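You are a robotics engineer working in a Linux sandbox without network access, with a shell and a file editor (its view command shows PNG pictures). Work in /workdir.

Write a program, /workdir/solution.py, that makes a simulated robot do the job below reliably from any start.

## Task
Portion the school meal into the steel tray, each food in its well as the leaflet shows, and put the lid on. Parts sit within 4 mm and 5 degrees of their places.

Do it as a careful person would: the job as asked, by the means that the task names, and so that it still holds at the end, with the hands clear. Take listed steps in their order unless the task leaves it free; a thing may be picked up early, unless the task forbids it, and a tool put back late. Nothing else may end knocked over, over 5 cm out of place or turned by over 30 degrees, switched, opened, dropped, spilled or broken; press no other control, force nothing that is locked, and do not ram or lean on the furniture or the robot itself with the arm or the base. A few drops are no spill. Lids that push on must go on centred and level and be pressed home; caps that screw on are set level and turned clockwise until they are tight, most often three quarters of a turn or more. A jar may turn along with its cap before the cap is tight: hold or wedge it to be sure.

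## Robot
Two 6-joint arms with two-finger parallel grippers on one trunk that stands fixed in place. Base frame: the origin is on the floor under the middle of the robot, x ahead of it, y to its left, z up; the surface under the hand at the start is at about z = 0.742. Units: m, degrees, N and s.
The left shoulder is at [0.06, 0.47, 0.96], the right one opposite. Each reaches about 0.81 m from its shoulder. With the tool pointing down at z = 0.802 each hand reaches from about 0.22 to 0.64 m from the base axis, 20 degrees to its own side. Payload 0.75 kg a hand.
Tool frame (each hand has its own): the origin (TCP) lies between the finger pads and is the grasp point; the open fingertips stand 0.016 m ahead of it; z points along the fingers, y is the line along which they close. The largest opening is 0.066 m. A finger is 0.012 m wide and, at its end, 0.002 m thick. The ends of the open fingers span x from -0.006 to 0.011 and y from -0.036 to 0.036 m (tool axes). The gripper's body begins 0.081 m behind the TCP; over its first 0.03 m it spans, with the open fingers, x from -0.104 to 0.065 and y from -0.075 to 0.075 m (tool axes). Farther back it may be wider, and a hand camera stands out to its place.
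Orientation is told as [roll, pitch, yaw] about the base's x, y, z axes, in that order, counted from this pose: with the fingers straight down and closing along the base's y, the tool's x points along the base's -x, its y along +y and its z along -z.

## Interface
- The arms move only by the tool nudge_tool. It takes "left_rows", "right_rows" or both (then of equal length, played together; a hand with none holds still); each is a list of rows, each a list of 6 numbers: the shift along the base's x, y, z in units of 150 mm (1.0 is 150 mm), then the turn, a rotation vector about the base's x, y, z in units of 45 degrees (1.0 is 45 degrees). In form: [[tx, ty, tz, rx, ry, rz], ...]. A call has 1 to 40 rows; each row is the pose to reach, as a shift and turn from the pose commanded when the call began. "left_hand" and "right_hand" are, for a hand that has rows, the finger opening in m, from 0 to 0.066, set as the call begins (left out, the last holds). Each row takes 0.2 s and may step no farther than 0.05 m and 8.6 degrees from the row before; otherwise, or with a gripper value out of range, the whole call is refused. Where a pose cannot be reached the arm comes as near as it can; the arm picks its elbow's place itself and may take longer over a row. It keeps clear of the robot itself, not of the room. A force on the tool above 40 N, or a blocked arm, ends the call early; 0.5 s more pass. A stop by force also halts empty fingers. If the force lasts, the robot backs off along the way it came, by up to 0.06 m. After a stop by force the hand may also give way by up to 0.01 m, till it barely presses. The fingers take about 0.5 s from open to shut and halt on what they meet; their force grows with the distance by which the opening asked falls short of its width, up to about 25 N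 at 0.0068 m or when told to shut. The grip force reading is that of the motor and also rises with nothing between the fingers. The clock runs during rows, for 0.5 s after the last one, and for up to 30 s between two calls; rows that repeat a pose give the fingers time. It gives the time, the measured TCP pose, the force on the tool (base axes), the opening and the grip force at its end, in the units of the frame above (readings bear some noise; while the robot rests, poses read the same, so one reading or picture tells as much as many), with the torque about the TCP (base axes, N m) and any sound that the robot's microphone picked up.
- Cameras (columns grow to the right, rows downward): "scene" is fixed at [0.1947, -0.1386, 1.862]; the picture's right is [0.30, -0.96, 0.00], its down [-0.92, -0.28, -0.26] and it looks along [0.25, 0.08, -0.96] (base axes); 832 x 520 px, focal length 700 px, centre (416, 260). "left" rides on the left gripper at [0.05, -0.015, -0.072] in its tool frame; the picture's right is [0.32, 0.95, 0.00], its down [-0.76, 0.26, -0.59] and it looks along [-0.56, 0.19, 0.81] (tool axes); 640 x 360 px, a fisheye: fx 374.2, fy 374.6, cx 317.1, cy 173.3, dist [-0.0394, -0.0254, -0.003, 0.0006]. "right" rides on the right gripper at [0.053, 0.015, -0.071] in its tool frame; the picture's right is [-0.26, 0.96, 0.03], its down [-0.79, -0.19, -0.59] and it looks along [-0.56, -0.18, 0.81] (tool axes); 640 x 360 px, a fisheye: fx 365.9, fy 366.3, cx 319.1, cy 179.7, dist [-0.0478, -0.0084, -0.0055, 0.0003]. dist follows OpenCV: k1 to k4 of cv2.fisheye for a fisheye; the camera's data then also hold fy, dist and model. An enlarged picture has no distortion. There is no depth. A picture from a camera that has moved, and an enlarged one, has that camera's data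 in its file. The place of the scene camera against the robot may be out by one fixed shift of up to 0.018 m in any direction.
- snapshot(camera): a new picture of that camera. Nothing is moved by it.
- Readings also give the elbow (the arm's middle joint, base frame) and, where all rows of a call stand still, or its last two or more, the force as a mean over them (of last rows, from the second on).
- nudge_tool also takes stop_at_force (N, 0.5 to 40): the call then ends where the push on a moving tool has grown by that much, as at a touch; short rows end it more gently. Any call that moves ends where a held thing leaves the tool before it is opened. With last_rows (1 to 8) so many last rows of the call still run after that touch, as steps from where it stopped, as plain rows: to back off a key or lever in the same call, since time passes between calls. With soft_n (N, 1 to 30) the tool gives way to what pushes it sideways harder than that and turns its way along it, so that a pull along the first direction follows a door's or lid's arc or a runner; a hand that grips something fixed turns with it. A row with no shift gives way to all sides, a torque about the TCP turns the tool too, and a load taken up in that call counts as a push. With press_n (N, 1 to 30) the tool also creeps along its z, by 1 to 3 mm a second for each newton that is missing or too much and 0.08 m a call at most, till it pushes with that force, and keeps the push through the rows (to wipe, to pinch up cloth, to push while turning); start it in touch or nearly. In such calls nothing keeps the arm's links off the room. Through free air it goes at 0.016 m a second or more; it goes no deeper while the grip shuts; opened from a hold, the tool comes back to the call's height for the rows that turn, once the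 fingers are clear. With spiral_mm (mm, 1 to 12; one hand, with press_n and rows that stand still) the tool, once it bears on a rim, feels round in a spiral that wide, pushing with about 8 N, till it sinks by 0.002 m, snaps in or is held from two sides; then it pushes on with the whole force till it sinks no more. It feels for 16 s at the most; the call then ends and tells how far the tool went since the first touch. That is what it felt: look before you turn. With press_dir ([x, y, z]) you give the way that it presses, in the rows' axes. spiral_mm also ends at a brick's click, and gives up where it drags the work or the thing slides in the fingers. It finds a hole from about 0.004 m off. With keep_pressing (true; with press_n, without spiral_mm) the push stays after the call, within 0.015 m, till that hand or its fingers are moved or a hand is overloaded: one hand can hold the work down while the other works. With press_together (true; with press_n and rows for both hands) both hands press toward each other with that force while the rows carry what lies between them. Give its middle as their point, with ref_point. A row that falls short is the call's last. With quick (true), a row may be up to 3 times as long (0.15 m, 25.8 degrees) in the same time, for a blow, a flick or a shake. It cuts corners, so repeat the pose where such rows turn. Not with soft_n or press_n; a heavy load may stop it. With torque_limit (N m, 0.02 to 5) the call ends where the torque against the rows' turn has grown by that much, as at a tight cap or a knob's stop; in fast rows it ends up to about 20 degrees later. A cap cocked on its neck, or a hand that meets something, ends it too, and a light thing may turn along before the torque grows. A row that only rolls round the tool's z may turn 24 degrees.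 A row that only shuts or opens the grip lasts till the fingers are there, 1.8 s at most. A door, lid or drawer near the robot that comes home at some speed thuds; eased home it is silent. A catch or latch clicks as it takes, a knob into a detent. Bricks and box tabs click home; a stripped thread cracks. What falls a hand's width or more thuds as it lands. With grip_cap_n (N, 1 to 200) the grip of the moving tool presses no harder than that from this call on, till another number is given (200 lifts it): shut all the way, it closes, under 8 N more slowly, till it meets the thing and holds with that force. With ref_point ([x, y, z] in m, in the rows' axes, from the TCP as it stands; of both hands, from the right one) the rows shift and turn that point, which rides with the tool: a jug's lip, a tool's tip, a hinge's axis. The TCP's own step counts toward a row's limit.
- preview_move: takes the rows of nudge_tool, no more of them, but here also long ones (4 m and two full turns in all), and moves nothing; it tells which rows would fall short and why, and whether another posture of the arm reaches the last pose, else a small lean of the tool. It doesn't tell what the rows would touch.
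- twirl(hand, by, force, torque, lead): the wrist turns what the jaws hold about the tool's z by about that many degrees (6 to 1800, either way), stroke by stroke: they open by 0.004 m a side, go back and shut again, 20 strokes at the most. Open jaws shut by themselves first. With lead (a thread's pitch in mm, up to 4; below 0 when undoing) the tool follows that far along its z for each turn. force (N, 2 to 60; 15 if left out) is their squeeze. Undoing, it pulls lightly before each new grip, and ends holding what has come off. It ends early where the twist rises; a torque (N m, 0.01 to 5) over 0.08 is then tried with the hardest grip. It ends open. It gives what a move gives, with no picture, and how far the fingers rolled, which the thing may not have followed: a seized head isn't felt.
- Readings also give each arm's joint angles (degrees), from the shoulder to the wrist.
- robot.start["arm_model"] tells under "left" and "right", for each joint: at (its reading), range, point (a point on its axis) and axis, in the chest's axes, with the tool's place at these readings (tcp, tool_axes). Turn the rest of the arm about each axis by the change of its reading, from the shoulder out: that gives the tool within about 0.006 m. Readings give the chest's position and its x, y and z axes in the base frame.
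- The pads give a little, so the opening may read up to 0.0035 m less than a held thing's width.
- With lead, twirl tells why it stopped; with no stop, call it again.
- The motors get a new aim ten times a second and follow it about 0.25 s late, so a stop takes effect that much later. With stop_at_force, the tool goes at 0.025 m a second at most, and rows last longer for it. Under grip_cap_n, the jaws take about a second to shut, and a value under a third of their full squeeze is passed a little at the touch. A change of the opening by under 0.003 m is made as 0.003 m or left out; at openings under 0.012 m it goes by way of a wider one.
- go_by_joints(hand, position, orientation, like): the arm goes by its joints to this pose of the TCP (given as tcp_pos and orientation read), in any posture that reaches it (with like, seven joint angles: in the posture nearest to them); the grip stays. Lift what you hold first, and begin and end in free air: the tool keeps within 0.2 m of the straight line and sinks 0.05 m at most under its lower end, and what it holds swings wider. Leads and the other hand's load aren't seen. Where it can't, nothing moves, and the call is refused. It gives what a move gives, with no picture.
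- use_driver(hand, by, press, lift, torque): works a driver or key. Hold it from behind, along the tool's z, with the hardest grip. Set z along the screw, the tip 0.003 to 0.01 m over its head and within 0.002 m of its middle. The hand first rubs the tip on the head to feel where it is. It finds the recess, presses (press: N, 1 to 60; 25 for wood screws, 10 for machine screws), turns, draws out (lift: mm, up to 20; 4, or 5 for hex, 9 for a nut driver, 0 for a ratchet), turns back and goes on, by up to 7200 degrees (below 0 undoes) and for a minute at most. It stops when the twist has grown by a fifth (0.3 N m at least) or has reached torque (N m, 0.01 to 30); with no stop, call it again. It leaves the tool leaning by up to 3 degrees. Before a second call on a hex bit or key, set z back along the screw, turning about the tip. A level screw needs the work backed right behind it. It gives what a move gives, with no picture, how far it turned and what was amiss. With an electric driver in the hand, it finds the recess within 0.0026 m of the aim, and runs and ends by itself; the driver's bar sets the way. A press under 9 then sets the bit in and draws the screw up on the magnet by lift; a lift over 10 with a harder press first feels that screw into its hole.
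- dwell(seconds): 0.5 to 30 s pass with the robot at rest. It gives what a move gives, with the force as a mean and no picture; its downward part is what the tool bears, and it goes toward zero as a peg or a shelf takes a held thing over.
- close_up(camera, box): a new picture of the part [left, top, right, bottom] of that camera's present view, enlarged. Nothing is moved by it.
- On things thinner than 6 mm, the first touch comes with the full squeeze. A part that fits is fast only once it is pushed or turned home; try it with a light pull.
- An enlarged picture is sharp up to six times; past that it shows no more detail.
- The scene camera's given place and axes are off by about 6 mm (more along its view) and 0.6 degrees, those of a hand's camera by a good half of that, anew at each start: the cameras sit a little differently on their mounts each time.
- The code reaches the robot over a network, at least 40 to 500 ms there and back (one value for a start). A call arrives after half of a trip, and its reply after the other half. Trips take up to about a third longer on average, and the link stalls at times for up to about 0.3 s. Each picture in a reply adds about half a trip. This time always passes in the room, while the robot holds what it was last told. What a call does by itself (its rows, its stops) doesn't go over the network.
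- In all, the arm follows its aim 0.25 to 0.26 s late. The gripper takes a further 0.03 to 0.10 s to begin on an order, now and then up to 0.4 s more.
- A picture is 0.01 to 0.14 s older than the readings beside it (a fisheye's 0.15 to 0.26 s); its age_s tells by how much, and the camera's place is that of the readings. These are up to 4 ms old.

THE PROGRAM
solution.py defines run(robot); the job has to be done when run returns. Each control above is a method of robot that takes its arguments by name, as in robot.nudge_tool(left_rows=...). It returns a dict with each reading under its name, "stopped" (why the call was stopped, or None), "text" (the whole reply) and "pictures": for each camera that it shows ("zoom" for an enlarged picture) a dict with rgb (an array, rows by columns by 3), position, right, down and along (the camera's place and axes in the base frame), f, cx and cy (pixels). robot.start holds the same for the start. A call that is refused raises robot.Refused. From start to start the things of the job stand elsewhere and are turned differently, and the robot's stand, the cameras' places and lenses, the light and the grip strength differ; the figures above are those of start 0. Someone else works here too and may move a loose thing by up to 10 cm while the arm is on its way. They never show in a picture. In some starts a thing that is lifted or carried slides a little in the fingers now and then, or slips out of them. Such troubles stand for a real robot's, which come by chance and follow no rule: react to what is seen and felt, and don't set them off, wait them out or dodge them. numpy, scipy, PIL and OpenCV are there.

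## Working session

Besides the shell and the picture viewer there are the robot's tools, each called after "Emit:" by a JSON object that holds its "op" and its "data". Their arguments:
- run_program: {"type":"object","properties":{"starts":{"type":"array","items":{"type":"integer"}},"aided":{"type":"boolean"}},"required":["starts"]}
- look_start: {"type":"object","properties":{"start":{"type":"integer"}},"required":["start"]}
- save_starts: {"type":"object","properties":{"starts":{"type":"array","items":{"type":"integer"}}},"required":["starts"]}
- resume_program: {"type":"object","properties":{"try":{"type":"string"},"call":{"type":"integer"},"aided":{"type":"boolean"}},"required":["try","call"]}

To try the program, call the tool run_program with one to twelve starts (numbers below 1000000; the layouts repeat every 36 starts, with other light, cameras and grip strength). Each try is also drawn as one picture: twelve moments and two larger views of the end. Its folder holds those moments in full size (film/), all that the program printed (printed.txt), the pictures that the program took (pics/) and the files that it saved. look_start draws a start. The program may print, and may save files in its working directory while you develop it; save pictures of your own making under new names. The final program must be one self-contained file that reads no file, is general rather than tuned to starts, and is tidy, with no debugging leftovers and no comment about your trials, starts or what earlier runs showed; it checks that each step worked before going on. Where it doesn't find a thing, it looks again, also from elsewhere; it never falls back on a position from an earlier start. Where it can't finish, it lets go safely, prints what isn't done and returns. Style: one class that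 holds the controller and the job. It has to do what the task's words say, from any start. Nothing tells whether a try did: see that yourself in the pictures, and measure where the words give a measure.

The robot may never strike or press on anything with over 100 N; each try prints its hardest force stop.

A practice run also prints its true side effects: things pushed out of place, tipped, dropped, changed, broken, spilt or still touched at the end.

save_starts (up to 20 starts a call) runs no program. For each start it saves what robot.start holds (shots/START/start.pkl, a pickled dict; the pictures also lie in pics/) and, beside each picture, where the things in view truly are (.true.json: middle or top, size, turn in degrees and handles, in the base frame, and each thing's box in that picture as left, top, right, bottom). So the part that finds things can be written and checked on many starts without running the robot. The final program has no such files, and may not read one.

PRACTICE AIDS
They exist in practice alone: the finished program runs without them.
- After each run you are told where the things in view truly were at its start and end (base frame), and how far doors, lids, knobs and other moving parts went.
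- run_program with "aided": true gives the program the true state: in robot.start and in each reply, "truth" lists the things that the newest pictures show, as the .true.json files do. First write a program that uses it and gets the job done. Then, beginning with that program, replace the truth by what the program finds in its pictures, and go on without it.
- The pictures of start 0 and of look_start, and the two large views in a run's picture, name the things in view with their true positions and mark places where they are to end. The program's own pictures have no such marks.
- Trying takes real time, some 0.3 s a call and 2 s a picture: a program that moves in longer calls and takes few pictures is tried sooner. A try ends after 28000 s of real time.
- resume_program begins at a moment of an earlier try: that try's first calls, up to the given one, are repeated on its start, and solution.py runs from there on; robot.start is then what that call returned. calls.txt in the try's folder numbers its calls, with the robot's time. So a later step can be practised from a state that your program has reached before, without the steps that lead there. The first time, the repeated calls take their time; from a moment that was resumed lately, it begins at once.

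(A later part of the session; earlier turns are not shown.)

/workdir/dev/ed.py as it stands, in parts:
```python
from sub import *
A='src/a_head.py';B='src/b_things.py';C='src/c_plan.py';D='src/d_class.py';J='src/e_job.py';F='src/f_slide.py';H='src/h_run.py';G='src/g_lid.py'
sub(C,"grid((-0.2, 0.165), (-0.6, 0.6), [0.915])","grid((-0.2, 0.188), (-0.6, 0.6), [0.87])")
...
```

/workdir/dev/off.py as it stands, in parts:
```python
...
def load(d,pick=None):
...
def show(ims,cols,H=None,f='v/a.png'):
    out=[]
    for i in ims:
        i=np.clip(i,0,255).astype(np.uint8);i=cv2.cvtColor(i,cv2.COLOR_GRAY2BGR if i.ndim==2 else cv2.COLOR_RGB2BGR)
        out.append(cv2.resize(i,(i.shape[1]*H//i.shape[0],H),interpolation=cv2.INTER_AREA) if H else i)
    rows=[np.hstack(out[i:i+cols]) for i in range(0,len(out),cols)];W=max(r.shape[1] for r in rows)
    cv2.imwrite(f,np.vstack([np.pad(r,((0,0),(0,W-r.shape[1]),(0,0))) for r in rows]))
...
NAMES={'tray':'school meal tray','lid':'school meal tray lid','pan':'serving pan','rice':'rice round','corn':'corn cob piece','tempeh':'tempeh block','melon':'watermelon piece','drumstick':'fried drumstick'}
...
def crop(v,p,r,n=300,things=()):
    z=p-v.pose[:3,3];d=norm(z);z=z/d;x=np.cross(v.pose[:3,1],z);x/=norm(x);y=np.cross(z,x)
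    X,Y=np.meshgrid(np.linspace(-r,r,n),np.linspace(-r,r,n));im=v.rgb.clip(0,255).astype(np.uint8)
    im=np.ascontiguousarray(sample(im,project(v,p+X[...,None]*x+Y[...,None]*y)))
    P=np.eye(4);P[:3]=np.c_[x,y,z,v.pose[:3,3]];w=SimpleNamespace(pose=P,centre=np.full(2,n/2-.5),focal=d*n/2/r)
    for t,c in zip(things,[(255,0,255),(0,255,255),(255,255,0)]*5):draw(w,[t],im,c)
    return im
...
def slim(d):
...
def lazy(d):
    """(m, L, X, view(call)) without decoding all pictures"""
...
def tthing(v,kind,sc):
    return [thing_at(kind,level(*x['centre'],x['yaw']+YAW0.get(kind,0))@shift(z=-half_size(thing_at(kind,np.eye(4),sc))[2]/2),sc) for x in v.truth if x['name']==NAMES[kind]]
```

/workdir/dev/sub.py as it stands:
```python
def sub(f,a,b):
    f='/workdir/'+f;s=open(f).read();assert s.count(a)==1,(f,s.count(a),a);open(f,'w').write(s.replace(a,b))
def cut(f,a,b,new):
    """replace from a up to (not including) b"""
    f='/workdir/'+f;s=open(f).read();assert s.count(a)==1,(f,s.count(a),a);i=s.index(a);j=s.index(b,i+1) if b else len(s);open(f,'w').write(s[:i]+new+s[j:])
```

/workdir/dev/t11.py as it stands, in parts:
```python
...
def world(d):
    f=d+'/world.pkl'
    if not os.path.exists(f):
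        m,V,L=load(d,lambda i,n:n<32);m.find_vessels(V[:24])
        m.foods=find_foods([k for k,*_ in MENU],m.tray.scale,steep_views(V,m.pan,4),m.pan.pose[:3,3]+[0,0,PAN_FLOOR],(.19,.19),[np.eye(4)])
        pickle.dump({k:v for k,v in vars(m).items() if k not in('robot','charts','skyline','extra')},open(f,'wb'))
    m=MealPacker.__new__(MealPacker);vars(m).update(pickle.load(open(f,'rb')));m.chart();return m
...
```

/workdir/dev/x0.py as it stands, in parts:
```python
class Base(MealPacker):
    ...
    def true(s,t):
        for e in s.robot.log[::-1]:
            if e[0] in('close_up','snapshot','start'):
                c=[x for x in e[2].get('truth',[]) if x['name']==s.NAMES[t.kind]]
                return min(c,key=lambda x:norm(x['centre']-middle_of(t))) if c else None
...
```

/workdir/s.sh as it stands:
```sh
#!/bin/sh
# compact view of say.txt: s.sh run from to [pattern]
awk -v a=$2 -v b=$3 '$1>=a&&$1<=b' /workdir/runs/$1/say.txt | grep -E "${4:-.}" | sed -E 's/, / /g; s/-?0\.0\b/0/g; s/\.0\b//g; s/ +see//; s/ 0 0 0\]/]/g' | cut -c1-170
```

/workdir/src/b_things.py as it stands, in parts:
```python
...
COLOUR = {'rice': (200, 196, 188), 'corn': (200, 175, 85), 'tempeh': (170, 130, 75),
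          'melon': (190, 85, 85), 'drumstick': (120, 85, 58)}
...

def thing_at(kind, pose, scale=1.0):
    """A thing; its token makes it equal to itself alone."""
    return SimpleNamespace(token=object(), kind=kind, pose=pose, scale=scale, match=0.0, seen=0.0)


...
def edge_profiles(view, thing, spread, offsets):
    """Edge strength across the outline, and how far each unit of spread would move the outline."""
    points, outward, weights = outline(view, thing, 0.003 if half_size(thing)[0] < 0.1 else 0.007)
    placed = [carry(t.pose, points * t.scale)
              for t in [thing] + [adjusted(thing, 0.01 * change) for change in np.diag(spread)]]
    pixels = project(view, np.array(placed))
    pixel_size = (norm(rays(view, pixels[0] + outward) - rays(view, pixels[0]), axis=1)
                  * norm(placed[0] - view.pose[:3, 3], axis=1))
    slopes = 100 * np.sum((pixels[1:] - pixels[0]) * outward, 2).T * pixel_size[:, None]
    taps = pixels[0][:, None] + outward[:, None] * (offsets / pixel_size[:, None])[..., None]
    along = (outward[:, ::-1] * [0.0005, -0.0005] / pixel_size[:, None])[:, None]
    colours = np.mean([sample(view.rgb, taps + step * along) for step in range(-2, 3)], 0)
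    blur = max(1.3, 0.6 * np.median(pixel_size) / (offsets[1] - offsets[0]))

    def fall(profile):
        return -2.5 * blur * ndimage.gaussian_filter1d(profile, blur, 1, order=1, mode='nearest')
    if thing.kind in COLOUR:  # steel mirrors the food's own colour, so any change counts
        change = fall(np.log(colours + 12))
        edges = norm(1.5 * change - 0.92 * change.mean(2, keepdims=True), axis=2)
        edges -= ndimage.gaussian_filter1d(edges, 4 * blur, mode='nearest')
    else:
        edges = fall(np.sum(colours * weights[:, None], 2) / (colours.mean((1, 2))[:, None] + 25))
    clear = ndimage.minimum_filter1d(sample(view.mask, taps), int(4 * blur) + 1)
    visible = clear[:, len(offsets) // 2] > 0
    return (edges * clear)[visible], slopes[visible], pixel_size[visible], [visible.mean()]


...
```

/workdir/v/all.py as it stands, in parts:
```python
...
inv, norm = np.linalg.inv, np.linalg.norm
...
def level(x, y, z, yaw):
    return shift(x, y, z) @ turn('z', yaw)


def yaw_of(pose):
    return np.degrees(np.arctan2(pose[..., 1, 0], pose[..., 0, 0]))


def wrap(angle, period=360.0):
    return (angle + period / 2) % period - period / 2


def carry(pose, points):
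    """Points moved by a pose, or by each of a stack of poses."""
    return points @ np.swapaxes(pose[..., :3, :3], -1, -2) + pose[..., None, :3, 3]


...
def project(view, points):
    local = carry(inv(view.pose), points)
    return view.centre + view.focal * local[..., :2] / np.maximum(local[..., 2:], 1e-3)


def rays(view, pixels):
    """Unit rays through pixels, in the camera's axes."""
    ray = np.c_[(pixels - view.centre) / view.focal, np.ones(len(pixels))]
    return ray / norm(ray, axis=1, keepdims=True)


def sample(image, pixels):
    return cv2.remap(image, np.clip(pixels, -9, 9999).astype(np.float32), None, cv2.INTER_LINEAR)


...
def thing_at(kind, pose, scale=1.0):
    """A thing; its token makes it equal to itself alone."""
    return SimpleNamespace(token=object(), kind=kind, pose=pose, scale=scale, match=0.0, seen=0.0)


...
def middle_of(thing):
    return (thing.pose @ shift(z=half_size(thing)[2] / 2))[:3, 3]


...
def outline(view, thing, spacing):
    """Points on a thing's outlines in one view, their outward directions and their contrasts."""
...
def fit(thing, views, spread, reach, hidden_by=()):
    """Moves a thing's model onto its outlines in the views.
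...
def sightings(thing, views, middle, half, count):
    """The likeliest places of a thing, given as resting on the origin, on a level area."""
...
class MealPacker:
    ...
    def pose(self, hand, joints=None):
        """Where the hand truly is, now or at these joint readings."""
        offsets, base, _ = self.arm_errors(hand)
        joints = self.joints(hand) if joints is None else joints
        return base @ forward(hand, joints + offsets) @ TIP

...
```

```bash
cd /workdir/dev; cat off.py | head -60; cat t12.py; cat t13.py
```

```text
"""offline helpers: load(run dir) -> (packer with calibration, views, log)"""
import sys,glob,pickle,time,os
os.chdir('/workdir')
exec(compile(''.join(open(f).read() for f in sorted(glob.glob('src/*.py'))),'/workdir/v/all.py','exec'))
open('v/all.py','w').write(''.join(open(f).read() for f in sorted(glob.glob('src/*.py'))))
np.set_printoptions(precision=2,suppress=True,linewidth=170)
def unpack(r):return dict(r,pictures={k:dict(c,rgb=cv2.imdecode(c['rgb'],1)) for k,c in r['pictures'].items()})
class Fake:
    Refused=KeyError
    def close_up(s,**kw):return s.next
def load(d,pick=None):
    D=pickle.load(open(d+'/log.pkl','rb'));L=D['log'];f=Fake();f.start=unpack(L[0][2]);m=MealPacker(f);m.say=m.note=lambda *a:None;m.errors=D['errors'];V=[];m.extra=D.get('extra')
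    for i,(n,kw,r) in enumerate(L):
        if isinstance(r,str):continue
        if 'left_tcp_pos' in r:m.reading=r
        if n=='close_up' and (pick is None or pick(i,len(V))):
            f.next=unpack(r);v=m.picture(kw['camera'],(0,0.1),1);v.call=i;v.truth=r.get('truth');V.append(v)
    m.balance_colours(V[:24])
    return m,[m.develop(v) for v in V],L
def truths(L,name):
    for n,kw,r in L:
        t=[x for x in (r.get('truth',[]) if not isinstance(r,str) else []) if x['name']==name]
        if t:return t
def show(ims,cols,H=None,f='v/a.png'):
    out=[]
    for i in ims:
        i=np.clip(i,0,255).astype(np.uint8);i=cv2.cvtColor(i,cv2.COLOR_GRAY2BGR if i.ndim==2 else cv2.COLOR_RGB2BGR)
        out.append(cv2.resize(i,(i.shape[1]*H//i.shape[0],H),interpolation=cv2.INTER_AREA) if H else i)
    rows=[np.hstack(out[i:i+cols]) for i in range(0,len(out),cols)];W=max(r.shape[1] for r in rows)
    cv2.imwrite(f,np.vstack([np.pad(r,((0,0),(0,W-r.shape[1]),(0,0))) for r in rows]))
def dots(im,uv,col=(255,0,255),r=1):
    for p in np.clip(np.reshape(uv,(-1,2)),-99,9999):cv2.circle(im,(int(round(p[0]*8)),int(round(p[1]*8))),int(r*8),col,-1,cv2.LINE_AA,3)
    return im
if os.path.exists('v/a.png'):os.remove('v/a.png')

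NAMES={'tray':'school meal tray','lid':'school meal tray lid','pan':'serving pan','rice':'rice round','corn':'corn cob piece','tempeh':'tempeh block','melon':'watermelon piece','drumstick':'fried drumstick'}
YAW0={'tray':90,'lid':90,'pan':90,'melon':90}
def true_pose(kind,t):return level(*t['centre'][:2],t['foot_top_z'][0],t['yaw']+YAW0.get(kind,0))
def draw(v,things,im=None,col=(255,0,255)):
    im=np.ascontiguousarray(np.clip(v.rgb,0,255).astype(np.uint8)) if im is None else im
    for t in things:dots(im,project(v,carry(t.pose,outline(v,t,0.004)[0]*t.scale)),col,.7)
    return im
def crop(v,p,r,n=300,things=()):
    z=p-v.pose[:3,3];d=norm(z);z=z/d;x=np.cross(v.pose[:3,1],z);x/=norm(x);y=np.cross(z,x)
    X,Y=np.meshgrid(np.linspace(-r,r,n),np.linspace(-r,r,n));im=v.rgb.clip(0,255).astype(np.uint8)
    im=np.ascontiguousarray(sample(im,project(v,p+X[...,None]*x+Y[...,None]*y)))
    P=np.eye(4);P[:3]=np.c_[x,y,z,v.pose[:3,3]];w=SimpleNamespace(pose=P,centre=np.full(2,n/2-.5),focal=d*n/2/r)
    for t,c in zip(things,[(255,0,255),(0,255,255),(255,255,0)]*5):draw(w,[t],im,c)
    return im
def loadx(d):
    m,V,L=load(d);C={v.call:v for v in V}
    return m,C,L,[(c,SimpleNamespace(**a),SimpleNamespace(**b)) for c,a,b in m.extra]
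def replay(L):
    """per nudge: (call, hand, commanded joint path, measured joints, kw, reading)"""
    m=MealPacker.__new__(MealPacker);m.reading=L[0][2];aim={h:m.read_tcp(h) for h in HANDS};o=[]
    for i,(n,kw,r) in enumerate(L):
        if isinstance(r,str) or n not in('nudge_tool','go_by_joints'):continue
        m.reading=r
        if n=='go_by_joints':aim[kw['hand']]=frame(kw['position'],Rotation.from_euler('xyz',kw['orientation'],degrees=True))@TOOL_DOWN;continue
        h='left' if 'left_rows' in kw else 'right';P=np.array([displaced(aim[h],np.array(x)*np.repeat([.15,45],3)) for x in kw[h+'_rows']]);aim[h]=P[-1]
"""calls with commanded minus measured joints"""
from off import *
L=slim(sys.argv[1])['log'];a,b=map(int,sys.argv[2:4])
np.set_printoptions(precision=1)
f=lambda x,p=0:' '.join('%.*f'%(p,v) for v in x)
for i,h,P,q,kw,r in replay(L):
    if a<=i<=b:print(i,h[0],len(P),'q',f(q),'| d',f(P[-1]-q,1),'| tip',f(1e3*(forward(h,q)@TIP)[:3,3]),'| F',f(r[h+'_contact_force']),'g%.0f'%(1e3*r[h+'_finger_gap']),'STOP' if r['stopped'] else '')
"""t13 run cols height calls..."""
from off import *
L=pickle.load(open(sys.argv[1]+'/log.pkl','rb'))['log'];ims=[]
for c in map(int,sys.argv[4:]):
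    while L[c][0]!='close_up':c+=1
    im=unpack(L[c][2])['pictures']['zoom']['rgb'].copy();cv2.putText(im,str(c),(4,30),0,1,(255,255,0),2);ims.append(im)
show(ims,int(sys.argv[2]),int(sys.argv[3]))
```

```bash
cd /workdir/dev; sed -n 60,120p off.py; cat > t60.py <<'E'
"""lid relative to tray per call: t60 run a b"""
from off import *
L=slim(sys.argv[1])['log'];a,b=map(int,sys.argv[2:4]);T={}
for i,(n,kw,r) in enumerate(L):
    if isinstance(r,str):continue
    for x in r.get('truth',[]):T[x['name']]=x
    if a<=i<=b and n!='close_up':
        l,t=T[NAMES['lid']],T[NAMES['tray']]
        rel=inv(level(*t['centre'],t['yaw']+90))@level(*l['centre'],l['yaw']+90)
        print(i,len(kw.get('right_rows',[])),'t%.1f'%r['time_s'],np.round(rel[:3,3]*1e3,1),'yaw %.0f tilt'%wrap(yaw_of(rel),180),l['tilt'],'tray',np.round(np.array(t['centre'][:2])*1e3),'g%.0f'%(1e3*r['right_finger_gap']))
E
python t60.py runs/027_start104 668 682; python t60.py runs/027_start105 753 766;python t60.py runs/027_start106 607 620; python t13.py runs/027_start104 2 400 671 673 678 681
```

```text
        h='left' if 'left_rows' in kw else 'right';P=np.array([displaced(aim[h],np.array(x)*np.repeat([.15,45],3)) for x in kw[h+'_rows']]);aim[h]=P[-1]
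        o.append((i,h,inverse(h,P,m.flipped(h)),m.joints(h),kw,r))
        if r['stopped']:aim[h]=m.read_tcp(h)
    return o
def slim(d):
    f=d+'/slim.pkl'
    if not os.path.exists(f):
        D=pickle.load(open(d+'/log.pkl','rb'))
        for e in D['log']:
            if not isinstance(e[2],str):
                for c in e[2]['pictures'].values():c['rgb']=None
        pickle.dump(D,open(f,'wb'))
    return pickle.load(open(f,'rb'))
def lazy(d):
    """(m, L, X, view(call)) without decoding all pictures"""
    D=pickle.load(open(d+'/log.pkl','rb'));L=D['log']
    f=Fake();f.start=unpack(L[0][2]);m=MealPacker(f);m.say=m.note=lambda *a:None;m.errors=D['errors']
    X=[(c,SimpleNamespace(**a),SimpleNamespace(**b)) for c,a,b in D.get('extra') or []]
    def view(i):
        m.reading=next(e[2] for e in L[i::-1] if not isinstance(e[2],str) and 'left_tcp_pos' in e[2])
        f.next=unpack(L[i][2]);v=m.picture(L[i][1]['camera'],(0,0.1),1);v.call=i;v.truth=L[i][2].get('truth');return v
    m.pics=[i for i,e in enumerate(L) if e[0]=='close_up']
    if len(m.errors)!=len(ERROR_SIZE):
        m.errors=0*ERROR_SIZE
        if not os.path.exists(d+'/err.npy'):m.solve_errors([view(i) for i in m.pics[:24]]);np.save(d+'/err.npy',m.errors)
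        m.errors=np.load(d+'/err.npy')
    m.balance_colours([view(i) for i in m.pics[:24]])
    return m,L,X,view
def tthing(v,kind,sc):
    return [thing_at(kind,level(*x['centre'],x['yaw']+YAW0.get(kind,0))@shift(z=-half_size(thing_at(kind,np.eye(4),sc))[2]/2),sc) for x in v.truth if x['name']==NAMES[kind]]
668 4 t1808.7 [  1.3 -10.7  71. ] yaw 0 tilt 18 tray [ 413. -146.] g9
669 4 t1810.2 [  0.3 -10.4  70. ] yaw 0 tilt 18 tray [ 413. -146.] g9
670 9 t1812.7 [ -1.2 -12.1  52. ] yaw 0 tilt 17 tray [ 413. -146.] g9
672 9 t1815.7 [-0.1 -4.1 54. ] yaw 0 tilt 16 tray [ 414. -148.] g9
674 3 t1817.7 [ 0.2 -3.2 51. ] yaw 0 tilt 14 tray [ 414. -148.] g20
675 3 t1819.4 [-0.3 -1.  40. ] yaw 0 tilt 8 tray [ 414. -148.] g66
676 25 t1825.1 [ -2.3 -20.1  36. ] yaw 2 tilt 7 tray [ 414. -148.] g66
677 4 t1826.7 [ -2.5 -21.1  35. ] yaw 2 tilt 7 tray [ 414. -148.] g66
679 19 t1831.5 [ -1.6 -21.3  27. ] yaw 2 tilt 1 tray [ 414. -148.] g66
682 32 t1839.4 [ -1.6 -21.3  27. ] yaw 2 tilt 1 tray [ 414. -148.] g66
753 4 t1986.7 [ -0.2 -10.   70. ] yaw 0 tilt 18 tray [ 396. -124.] g9
754 9 t1989.2 [ -1.5 -11.9  52. ] yaw 0 tilt 17 tray [ 396. -124.] g9
756 9 t1992.1 [ 1.6 -3.2 53. ] yaw 0 tilt 16 tray [ 396. -128.] g9
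758 3 t1993.7 [ 1.6 -3.2 50. ] yaw 0 tilt 15 tray [ 396. -128.] g20
759 3 t1995.2 [ 0.9 -1.1 39. ] yaw 1 tilt 9 tray [ 396. -128.] g66
760 23 t2000.5 [  2.3 -14.4  38. ] yaw -1 tilt 9 tray [ 396. -128.] g66
761 4 t2002.0 [  2.8 -18.5  36. ] yaw -2 tilt 8 tray [ 396. -128.] g66
763 19 t2006.8 [  2.6 -19.5  27. ] yaw -3 tilt 1 tray [ 396. -128.] g66
766 40 t2016.2 [  2.6 -19.5  27. ] yaw -3 tilt 1 tray [ 396. -128.] g66
607 4 t1640.1 [-12.5  -0.4  86. ] yaw 0 tilt 17 tray [ 512. -192.] g9
608 9 t1642.6 [-13.   1.  60.] yaw 0 tilt 17 tray [ 512. -192.] g9
610 9 t1645.5 [-5.3  2.7 62. ] yaw 0 tilt 17 tray [ 506. -195.] g9
612 3 t1647.3 [-5.3  2.7 59. ] yaw 0 tilt 15 tray [ 506. -195.] g20
613 3 t1649.0 [-3.1  2.7 48. ] yaw 0 tilt 11 tray [ 506. -195.] g66
614 21 t1653.9 [-6.2  3.2 41. ] yaw 0 tilt 8 tray [ 506. -195.] g66
615 4 t1655.4 [-6.2  3.2 40. ] yaw 0 tilt 7 tray [ 506. -195.] g66
617 20 t1660.4 [ 1.4  2.7 23. ] yaw 0 tilt 0 tray [ 506. -195.] g66
620 32 t1668.3 [ 1.4  2.7 23. ] yaw 0 tilt 0 tray [ 506. -195.] g66
```

View /workdir/v/a.png

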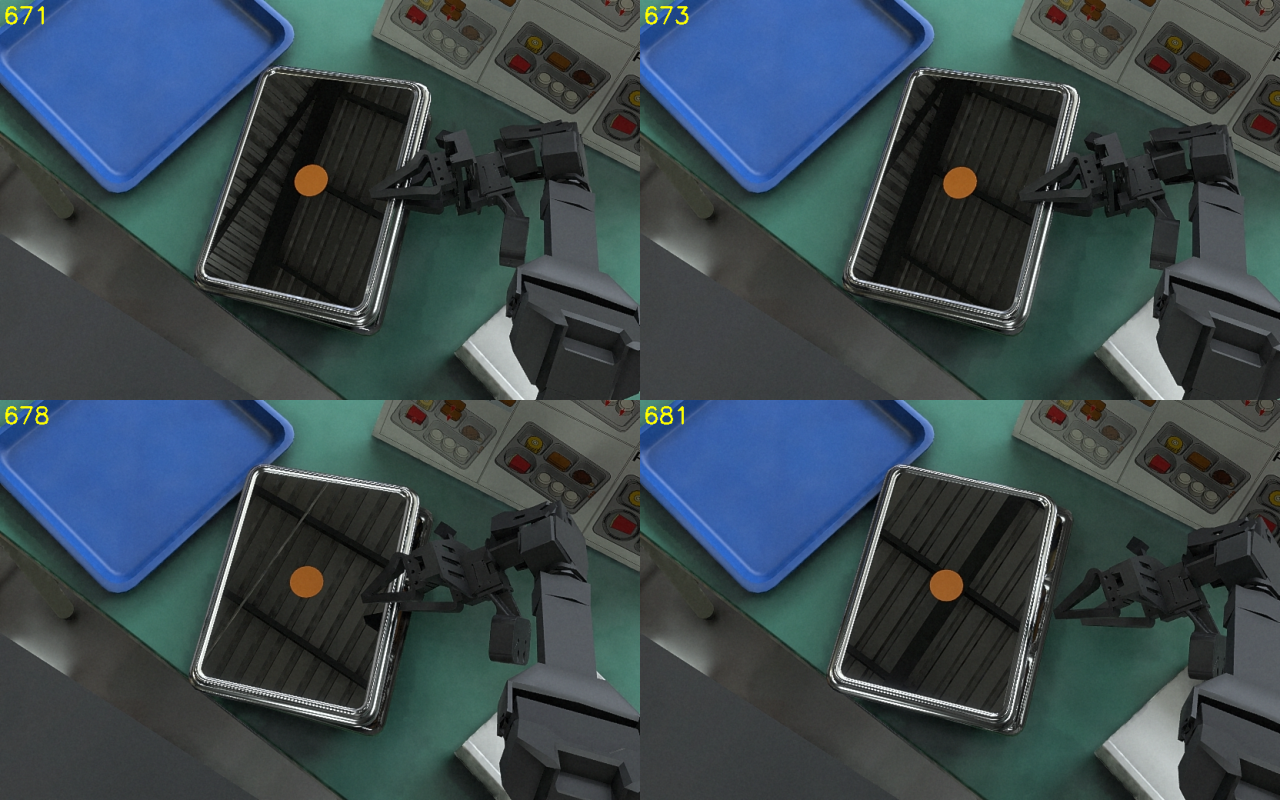

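```bash
cd /workdir/dev; cat > t61.py <<'E'
from off import *
m,L,X,view=lazy(sys.argv[1]);a=int(sys.argv[2]);V=[view(i) for i in m.pics if i>a][:0]
V=[view(i) for i in [i for i in m.pics if i>a][:3]]
W=pickle.load(open(sys.argv[1]+'/world.pkl','rb'));sc=W['lid'].scale
g=[x for c,x,y in X if c<=a and x.kind=='lid'][-1]
for th in sightings(thing_at('lid',np.eye(4),sc),V,g.pose[:3,3],(0.3,0.3),2):
    s=th.pose[:3,3]*1e3
    for reach in (0.022,0.008):th=fit(th,V,(0.01,0.01,0.003,0,0,3,0),reach)
    print(s,th.pose[:3,3]*1e3,yaw_of(th.pose),th.match,th.seen)
    if th.match>getattr(g,'best',0):g.best=th.match;best=th
t=tthing(V[2],'lid',sc)[0];print(t.pose[:3,3]*1e3,yaw_of(t.pose))
show([crop(v,middle_of(best),.21,520,[best]) for v in V],3)
E
python t61.py runs/027_start25 523
```

```text
[ 370.55 -238.91  783.49] [ 369.5  -238.21  788.41] 55.81945807573992 0.30837004405286345 2.83125
[ 370.55 -238.91  783.49] [ 369.14 -238.1   789.8 ] 109.57093510775564 0.1422319474835886 2.85
[ 370.55 -238.91  783.49] [ 369.1  -238.11  790.  ] 1.5041020534425136 0.1288888888888889 2.80625
[ 370.55 -238.91  783.49] [ 369.12 -238.1   789.62] 170.51635181442512 0.13846153846153847 2.83125
[ 370.   -236.    792.39] -123.99999999999997
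```

View /workdir/v/a.png

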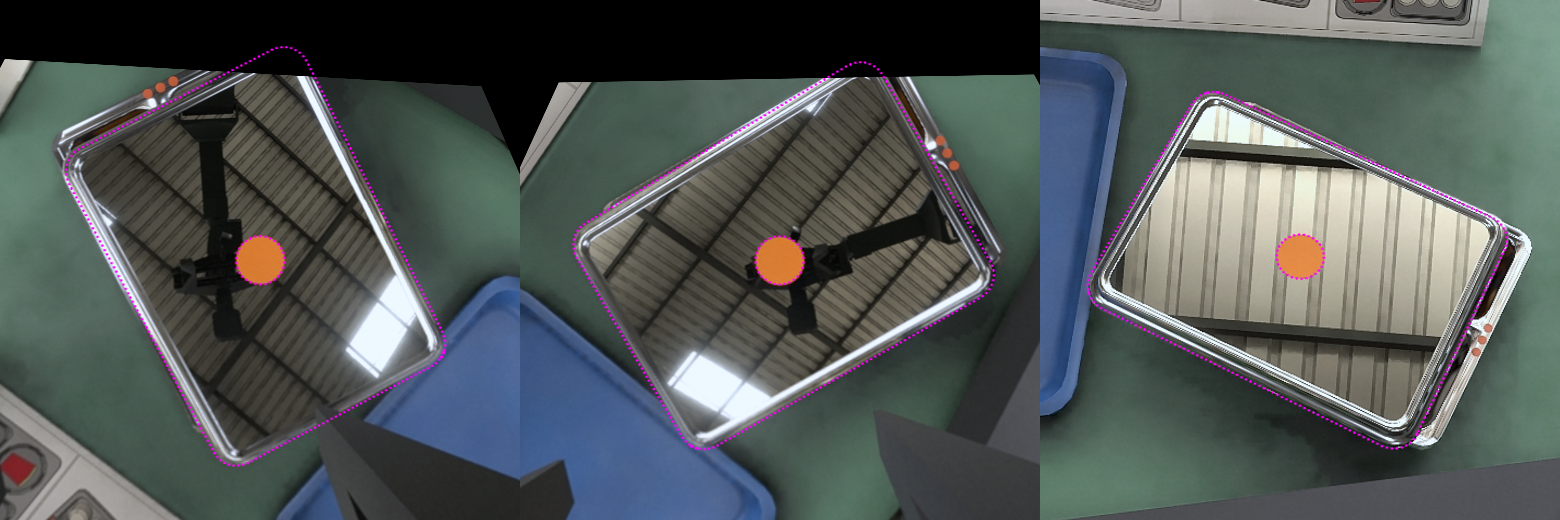

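```bash
cd /workdir; for r in runs/026_* runs/027_*; do echo $r $(grep vessels $r/say.txt | tail -1 | cut -d' ' -f3-) "|" $(grep -E "^[0-9]+ tray " $r/say.txt | head -1| cut -d' ' -f3-); done; cd dev; cat > /tmp/a.py <<'E'
import json,glob
for n in range(0,36,3):
    T={}
    for f in glob.glob('/workdir/shots/%d/pics/*.true.json'%n):
        d=json.load(open(f));d=d if isinstance(d,list) else d.get('things',d)
        for x in d:T[x['name']]=x
    t,l=T['school meal tray'],T['school meal tray lid']
    print(n,t['size'],l['size'],round(l['foot_top_z'][0]-t['foot_top_z'][0],4))
E
python /tmp/a.py; sed -i 's/sc=W\[.lid.\].scale/sc=W["tray"].scale/; s/0.003,0,0,3,0/0.003,1,1,3,0/' t61.py; python t61.py runs/027_start25 523
```

```text
runs/026_start100 0.7413 0.9613 0.7413 1.08 0.7879 0.9603 | 0.7413 0.9597 0.7887 0.9614
runs/026_start101 0.7392 0.9829 0.7392 0.9815 0.7878 0.9791 | 0.7392 0.982 0.7392 0.986
runs/026_start102 0.7379 0.9974 0.7379 0.9612 0.7874 0.9945 | 0.7379 0.9972 0.7592 1.0
runs/026_start103 0.7427 1.0134 0.7427 0.9462 0.7929 1.0144 | 0.7427 1.0148 0.7274 1.0175
runs/026_start11 0.7431 0.9915 0.7431 0.9987 0.7901 0.9926 | 0.7431 0.9913 0.793 0.9965
runs/026_start14 0.7397 1.0093 0.7397 1.0803 0.7899 1.0042 | 0.7397 1.0101 0.8343 1.0105
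runs/026_start15 0.7401 1.0375 0.7401 0.9402 0.7912 1.0373 | 0.7401 1.0401 0.7003 1.0386
runs/026_start4 0.7425 0.9994 0.7425 1.0085 0.7911 0.999 | 0.7425 1.0 0.7968 1.0035
runs/027_start104 0.744 1.0036 0.744 1.0101 0.7931 1.0004 | 0.744 1.003 0.8062 1.0035
runs/027_start105 0.7432 0.9804 0.7432 1.0856 0.7902 0.9784 | 0.7432 0.9827 0.7819 0.986
runs/027_start106 0.7394 0.9582 0.7394 1.0025 0.785 0.9609 | 0.7394 0.9574 0.8704 0.9614
runs/027_start107 0.7339 0.9847 0.7339 0.968 0.7833 0.983 | 0.7339 0.9859 0.7591 0.986
runs/027_start108 0.7409 1.0023 0.7409 1.036 0.7918 1.0013 | 0.7409 1.0035 0.7438 1.0035
runs/027_start25 0.7452 0.9823 0.7452 1.0365 0.7932 0.982 | 0.7452 0.982 0.7276 0.986
0 [0.209, 0.286, 0.045] [0.219, 0.297, 0.015] 0.048
3 [0.2, 0.274, 0.043] [0.21, 0.284, 0.014] 0.045
6 [0.202, 0.277, 0.043] [0.212, 0.287, 0.015] 0.046
9 [0.204, 0.279, 0.044] [0.214, 0.29, 0.015] 0.046
12 [0.216, 0.296, 0.046] [0.227, 0.307, 0.016] 0.049
15 [0.216, 0.296, 0.046] [0.227, 0.307, 0.016] 0.049
18 [0.21, 0.288, 0.045] [0.221, 0.298, 0.015] 0.048
21 [0.205, 0.281, 0.044] [0.216, 0.292, 0.015] 0.047
24 [0.208, 0.285, 0.045] [0.219, 0.296, 0.015] 0.047
27 [0.209, 0.287, 0.045] [0.22, 0.298, 0.015] 0.048
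30 [0.208, 0.285, 0.045] [0.218, 0.295, 0.015] 0.048
33 [0.205, 0.281, 0.044] [0.216, 0.291, 0.015] 0.047
[ 370.55 -238.91  783.49] [ 369.4  -238.4   789.65] 56.0055674099485 0.34210526315789475 2.8375
[ 370.55 -238.91  783.49] [ 369.15 -238.09  789.87] 109.60435340950018 0.1422319474835886 2.85
[ 370.55 -238.91  783.49] [ 369.24 -238.03  789.69] 0.6544016602823682 0.13053097345132744 2.81875
[ 370.55 -238.91  783.49] [ 368.91 -238.23  789.66] 169.95568253182725 0.13815789473684212 2.825
[ 370.   -236.    792.39] -123.99999999999997
```

```bash
cd /workdir/dev; cat >> t61.py <<'E'
offs=np.linspace(-0.012,0.012,97);ims=[]
for v in V:
    pts,out,w=outline(v,best,0.002);n=np.sum(w[:,1]==-1);pts,out=pts[:n],out[:n];P=carry(best.pose,pts*best.scale);px=project(v,P)
    ps=norm(rays(v,px+out)-rays(v,px),axis=1)*norm(P-v.pose[:3,3],axis=1)
    im=sample(v.rgb,px[:,None]+out[:,None]*(offs/ps[:,None])[...,None]).transpose(1,0,2).copy();im[48,::4]=(255,0,255)
    c=(im[...,0]-im[...,1])/(im.mean(2).mean(0)+25);ims+=[cv2.resize(im,(1300,130)),cv2.resize(np.dstack([128+400*c]*3),(1300,130))]
show(ims,1)
E
python t61.py runs/027_start25 523 >/dev/null
```

```text
(no output)
```

View /workdir/v/a.png

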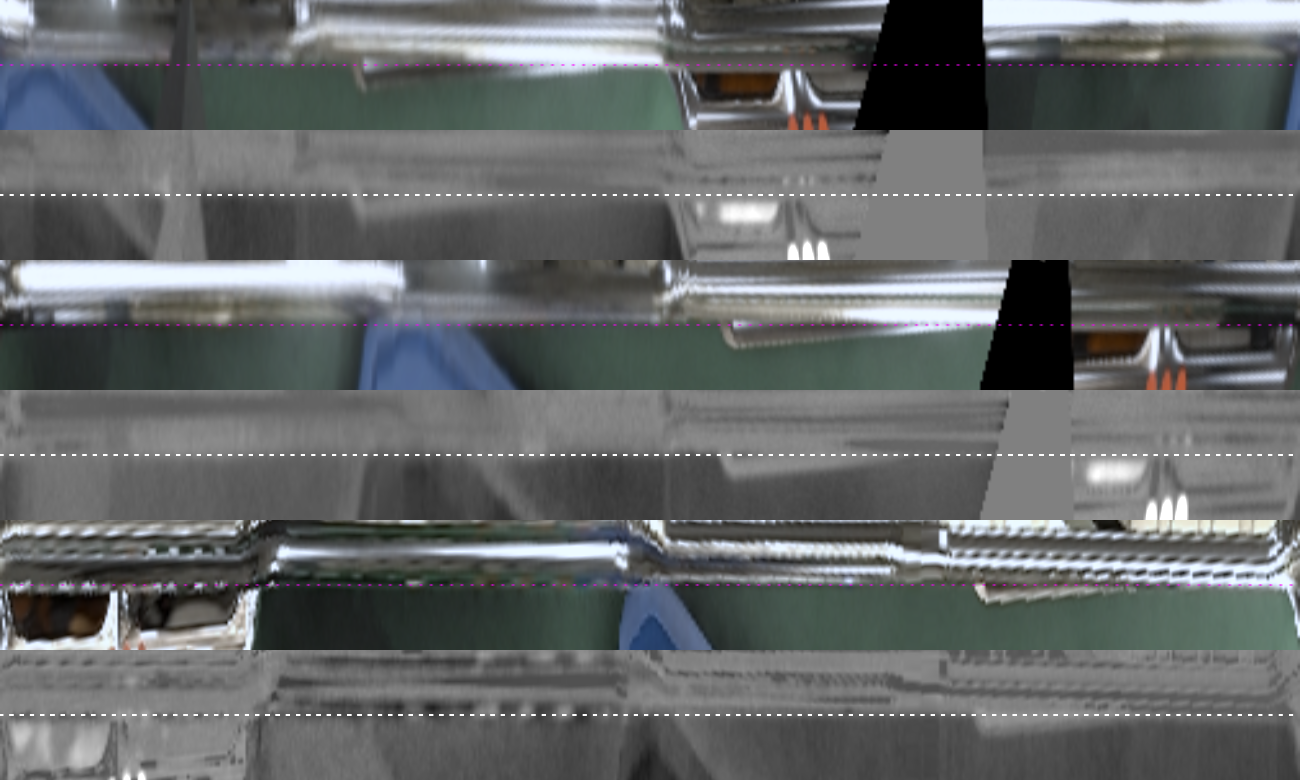

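```bash
cd /workdir/dev; cat > /tmp/e.py <<'E'
from sub import *
sub('src/b_things.py',"""        edges = fall(np.sum(colours * weights[:, None], 2) / (colours.mean((1, 2))[:, None] + 25))
""","""        light = np.minimum(colours.mean((1, 2)), colours[:, -len(offsets) // 3:].mean((1, 2))) + 15
        if MODE==0:light=colours.mean((1, 2))+25 #DEV
        edges = fall(np.sum(colours * weights[:, None], 2) / light[:, None])
""")
sub('src/b_things.py',"def thing_at(","MODE=1 #DEV\ndef thing_at(")
E
cp /tmp/e.py e_.py; python e_.py; cat > t62.py <<'E'
"""vessel locate bench"""
import off
from off import *
R={}
for d in sys.argv[1:]:
    m,L,X,view=lazy(d);P=set(m.pics);n=Counter()
    for c,a,b in X:
        if a.kind in COLOUR or L[c][1].get('camera')!='scene':continue
        k=m.pics.index(c);three=all(L[i][1]['camera']!='scene' for i in m.pics[k-2:k]) and m.pics[k-1]<c-1 and c-m.pics[k-2]<9
        V=[view(i) for i in m.pics[k-2*three:k+1]]
        T=tthing(V[-1],a.kind,a.scale);tl=tthing(V[-1],'lid',a.scale);tt=tthing(V[-1],'tray',1)
        if not T:continue
        tilt=[x['tilt'] for x in V[-1].truth if x['name']==NAMES[a.kind]][0]
        key=a.kind+('3' if three else '1')+('held' if tilt>5 else 'on' if a.kind=='lid' and tt and norm((tt[0].pose-T[0].pose)[:2,3])<.05 else '')
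        n[key]+=1
        if n[key]>2:continue
        for mode in (0,1):
            off.MODE=mode;hid=tl if a.kind=='tray' else []
            sp=(0.004,0.004,0.002,.7,.7,2,0) if tilt>0 else (0.004,0.004,0.002*(a.kind=='lid'),0,0,2,0)
            f=fit(b,V,sp,0.008,hid);w=max(fit(thing_at(b.kind,b.pose@level(*o),b.scale),V,sp,0.008,hid).match for o in((.025,0,0,0),(0,.025,0,0),(0,0,0,15)))
            R.setdefault((key,mode),[]).append((f.match,w,*(1e3*(middle_of(f)-middle_of(T[0]))[:2]),wrap(yaw_of(f.pose)-yaw_of(T[0].pose),180)))
for k in sorted(R):
    a=np.array(R[k]);print(k,len(a),'match min/med',a[:,0].min().round(2),np.median(a[:,0]).round(2),'wrong max/med',a[:,1].max().round(2),np.median(a[:,1]).round(2),'rms',np.sqrt((a[:,2:]**2).mean(0)))
E
time python t62.py runs/027_start{25,104,105,106,107,108} runs/026_start{102,103,11,14,15}
```

```text
('lid1', 0) 12 match min/med 0.61 0.88 wrong max/med 0.46 0.42 rms [2.29 2.5  0.2 ]
('lid1', 1) 12 match min/med 0.7 0.91 wrong max/med 0.51 0.45 rms [2.29 2.51 0.2 ]
('lid1held', 0) 20 match min/med 0.48 0.86 wrong max/med 0.58 0.4 rms [2.1  2.41 0.66]
('lid1held', 1) 20 match min/med 0.7 0.94 wrong max/med 0.58 0.44 rms [2.15 2.45 0.67]
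('lid1on', 0) 10 match min/med 0.34 0.62 wrong max/med 0.59 0.37 rms [4.22 7.86 1.29]
('lid1on', 1) 10 match min/med 0.39 0.65 wrong max/med 0.76 0.39 rms [4.23 7.75 1.28]
('lid3', 0) 22 match min/med 0.55 0.87 wrong max/med 0.48 0.39 rms [2.44 2.35 0.26]
('lid3', 1) 22 match min/med 0.7 0.91 wrong max/med 0.5 0.43 rms [2.43 2.34 0.26]
('lid3on', 0) 15 match min/med 0.5 0.73 wrong max/med 0.54 0.31 rms [78.61 36.63  9.02]
('lid3on', 1) 15 match min/med 0.55 0.74 wrong max/med 0.6 0.39 rms [78.61 36.66  9.02]
('tray1', 0) 12 match min/med 0.54 0.83 wrong max/med 0.44 0.32 rms [1.99 1.93 0.36]
('tray1', 1) 12 match min/med 0.6 0.89 wrong max/med 0.47 0.38 rms [2.   1.91 0.36]
('tray3', 0) 22 match min/med 0.66 0.79 wrong max/med 0.42 0.35 rms [2.23 2.   0.38]
('tray3', 1) 22 match min/med 0.73 0.85 wrong max/med 0.45 0.39 rms [2.23 1.98 0.38]
real	1m7.263s
user	1m50.059s
sys	0m1.898s
```

```bash
cd /workdir; grep -h "see lid" runs/026_*/say.txt | awk -F'err' '{split($2,a,/[][,]/); if (a[2]^2+a[3]^2>900) print}' | head -5; for k in tray pan; do cat runs/027_*/say.txt | grep "see $k" | awk '{print substr($4,2)}' | sort -n | head -12 | tr '\n' ' '; echo; done; ./s.sh 027_start108 0 400 "==|slide|TROUBLE|see (tray|pan)|survey" | head -60
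```

```text
576   see lid m0.61 s0.66 [-300.4, -136.6, 10.6, 0.0, 0.0, 34.4] err [307.3, 141.3, -6.0, 2.0, 0.0, -34.9]
0.21 0.62 0.65 0.66 0.66 0.67 0.67 0.68 0.68 0.68 0.68 0.68 
0.70 0.74 0.74 0.75 0.76 0.76 0.76 0.77 0.77 0.77 0.78 0.79 
58 survey
74 tray m0.76 s2.92 [-0.1 0 0 0 0 0.1] err [0 0 0 0 0 -0.1]
82 pan m0.70 s2.43 [-0.4 -1.1 0 0 0 0.2] err -
82 slide tray right 2.7356 [-60 30 0 0 0 -20] [0 0.0079 0.0291]
86 tray m0.62 s0.81 [4.8 0.7 0.3] err [-4.8 -0.7 -0.3 0 0 -0.1]
98 tray m0.75 s2.79 [3.5 -1 0 0 0 0.8] err [0 0 0]
98 == rice right 21.8512 lean 36
113 tray m0.21 s0.96 [-2.5 7.2 0.8 0 0 2.4] err [61.5 -2.2 -0.8 0 0 -2.4]
122 TROUBLE RuntimeError('the tray is no longer where it was') [('portion' 1694) ('serve' 1680) ('transfer' 1313) ('carry_over' 1285) ('confirm' 1108)]
126 survey
142 tray m0.80 s2.84 [59.7 4.8 0 0 0 0.4] err [0 0 0 0 0 -0.4]
151 tray m0.83 s2.78 [0.1 0.2 0 0 0 -0.1] err [0 0 0 0 0 -0.2]
159 pan m0.74 s2.43 [-0.2 0.1 0] err -
159 slide tray right 2.3527 [-45 0 0] [0 0.0079 0.0291]
163 tray m0.79 s0.78 [-0.3 -0.4 2.5 0 0 -0.1] err [0.3 0.4 -2.5 0 0 -0.1]
175 tray m0.82 s2.78 [3.4 0.4 0 0 0 -0.2] err [0 0 0]
175 == rice left 27.2004 lean 0
188 pan m0.84 s0.88 [-0.3 -0.2 1.5 0 0 0.2] err [-0.4 -1.1 0.2 0 0 -0.6]
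204 == rice right 15.1863 lean 30
221 tray m0.68 s0.60 [-0.4 -1.2 0.3] err [0.4 1.2 -0.3]
238 tray m0.72 s0.90 [-0.5 1.1 0.8 0 0 -0.3] err [0.5 -1.1 -0.8 0 0 0.2]
239 == rice left 24.3844 lean 0
251 pan m0.90 s0.87 [-0.6 -0.3 1.7 0 0 0.1] err [-0.2 -1 0 0 0 -0.5]
261 == rice right 12.3668 lean 30
276 tray m0.78 s1.03 [0.3 -1.5 1.1 0 0 0.5] err [0.2 0.4 -1.1 0 0 -0.2]
295 tray m0.75 s0.86 [0.3 1.1 1.1 0 0 0.3] err [0.2 -1.1 -1.1 0 0 -0.1]
297 == rice left 26.9503 lean 0
310 pan m0.89 s0.89 [-0.4 -0.3 1.7 0 0 0.2] err [-0.3 -1 0 0 0 -0.6]
321 == rice right 14.9222 lean 30
339 tray m0.75 s0.69 [-0.1 -2 1.6] err [0.3 0.9 -1.6 0 0 -0.1]
357 tray m0.72 s0.85 [0.1 -0.1 1.4] err [0.1 -1 -1.4 0 0 -0.1]
359 == corn left 1.2094 lean 6
379 tray m0.83 s1.02 [-0.1 -0.9 2.2 0 0 0.2] err [0.2 -0.1 -2.2 0 0 -0.3]
395 tray m0.73 s0.85 [0 0.1 0.2 0 0 0.1] err [0.1 -1.1 -0.2 0 0 -0.2]
396 slide pan left 38.1994 [-60 -15 0] [0.0397 -0.1388 0.0104]
400 pan m0.77 s1.26 [1 1.6 -2.1 0 0 -0.1] err [-1.7 -3 3.8 0 0 -0.3]
```

```bash
cd /workdir; ./s.sh 027_start108 396 480 | head -40; cat dev/w.py
```

```text
396 corn m0.93 s1.00 [-0.4 -0.4 0] err [1.1 -0.5 -0.5]
396 slide pan left 38.1994 [-60 -15 0] [0.0397 -0.1388 0.0104]
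400 pan m0.77 s1.26 [1 1.6 -2.1 0 0 -0.1] err [-1.7 -3 3.8 0 0 -0.3]
402 pinch 0.0099 [-4 0.1 0.3]
403 slid 0.0099 [2.2 0.3 0.5]
405 survey
415 lid m0.86 s2.79 [0 -0.1 -0.1] err [0.5 0 -3.4 0 0 -0.4]
423 tray m0.76 s2.84 [0.5 -0.6 0] err [0 0 0 0 0 -0.2]
426 tray m0.73 s0.86 [-0.8 0.7 1.3 0 0 -0.1] err [0.8 -0.7 -1.3 0 0 -0.1]
427 corn m0.00 s0.00 [0 0 0] err [1.6 -0.3 -0.5]
428 rice m0.82 s0.92 [-0.1 -0.1 0] err [0.8 0.4 -0.5]
429 rice m0.75 s1.00 [-0.1 -0.1 0] err [1.4 0 -0.5]
430 rice m0.79 s0.95 [0 -0.1 0] err [0.6 0.3 -0.5]
440 pan m0.75 s2.46 [8.4 4.2 0 0 0 -179.1] err -
440 TROUBLE RuntimeError('no way was found to serve the drumstick') [('portion' 1694) ('serve' 1679)]
440 survey
448 lid m0.86 s2.80 [0.1 0 -0.2] err [0.8 0.6 -3.2 0 0 -0.4]
456 tray m0.75 s2.84 [0.7 -0.9 0 0 0 0.2] err [0 0 0 0 0 -0.2]
459 tray m0.72 s0.85 [-0.9 0.8 1 0 0 -0.2] err [0.9 -0.8 -1]
460 corn m0.00 s0.00 [0 0 0] err [1.7 -0.4 -0.5]
461 rice m0.82 s0.92 [0 0 0] err [1.1 0.3 -0.5]
462 rice m0.78 s1.00 [0.1 0 0] err [1.6 -0.1 -0.5]
463 rice m0.80 s0.95 [0 0 0] err [0.8 0.3 -0.5]
473 pan m0.78 s2.45 [-0.1 0.1 0] err -
473 TROUBLE RuntimeError('no way was found to serve the drumstick') [('portion' 1694) ('serve' 1679)]
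473 survey
"""offline worlds from the saved starts"""
from off import *
import json
def shot_world(n):
    f=Fake();f.start=pickle.load(open(f'shots/{n}/start.pkl','rb'));m=MealPacker(f)
    T={}
    for g in glob.glob(f'shots/{n}/pics/*.true.json'):
        for t in json.load(open(g))['things']:T[(t['name'],tuple(t['centre']))]=t
    K={v:k for k,v in NAMES.items()};T=list(T.values());sc=[t for t in T if t['name']==NAMES['tray']][0]['size'][1]/.285
    for t in T:
        k=K.get(t['name'])
        if k is None:continue
        th=thing_at(k,true_pose(k,t),sc if k!='pan' else t['size'][0]/.288)
        if k in COLOUR:m.foods.append(th)
        else:setattr(m,k,th)
    m.table=m.tray.pose[2,3];c=f.start['pictures']['scene']
    v=SimpleNamespace(camera='scene',raw=np.asarray(c['rgb']),stated=m.stated_pose(c),focal=c['f'],centre=np.array([c['cx'],c['cy']]),limbs=m.limbs('left')+m.limbs('right'));m.develop(v)
    m.table_top,m.ground=map_table([v],m.table,[m.tray,m.pan,m.lid]);m.chart();m.say=m.note=lambda *a:None
    return m
def pic(m,ghost=(),hands=(),txt=''):
    m.chart();im=np.clip((m.charts[1]-m.ground.min())*3+60*m.table_top+20,0,255).astype(np.uint8);im=cv2.cvtColor(im,cv2.COLOR_GRAY2RGB)
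    for t in ghost:cv2.polylines(im,[cv2.convexHull(np.c_[cells(body(t))[::-1]])],True,(255,255,0),4)
    for h,c in zip(hands,[(255,0,0),(0,255,255)]*9):dots(im,np.c_[cells(carry(h,hand_points(WIDE)))[::-1]],c,6)
    for h in HANDS:cv2.circle(im,[int(x) for x in cells(SHOULDER[h])[::-1]],660,(0,160,255),3)
    im=cv2.resize(im[1150:200:-1,1750:250:-1],None,fx=.17,fy=.17,interpolation=cv2.INTER_AREA);cv2.putText(im,txt,(4,20),0,.6,(255,128,0),2);return im
if __name__=='__main__':show([pic(shot_world(n),txt=str(n)) for n in range(36)],6)
```

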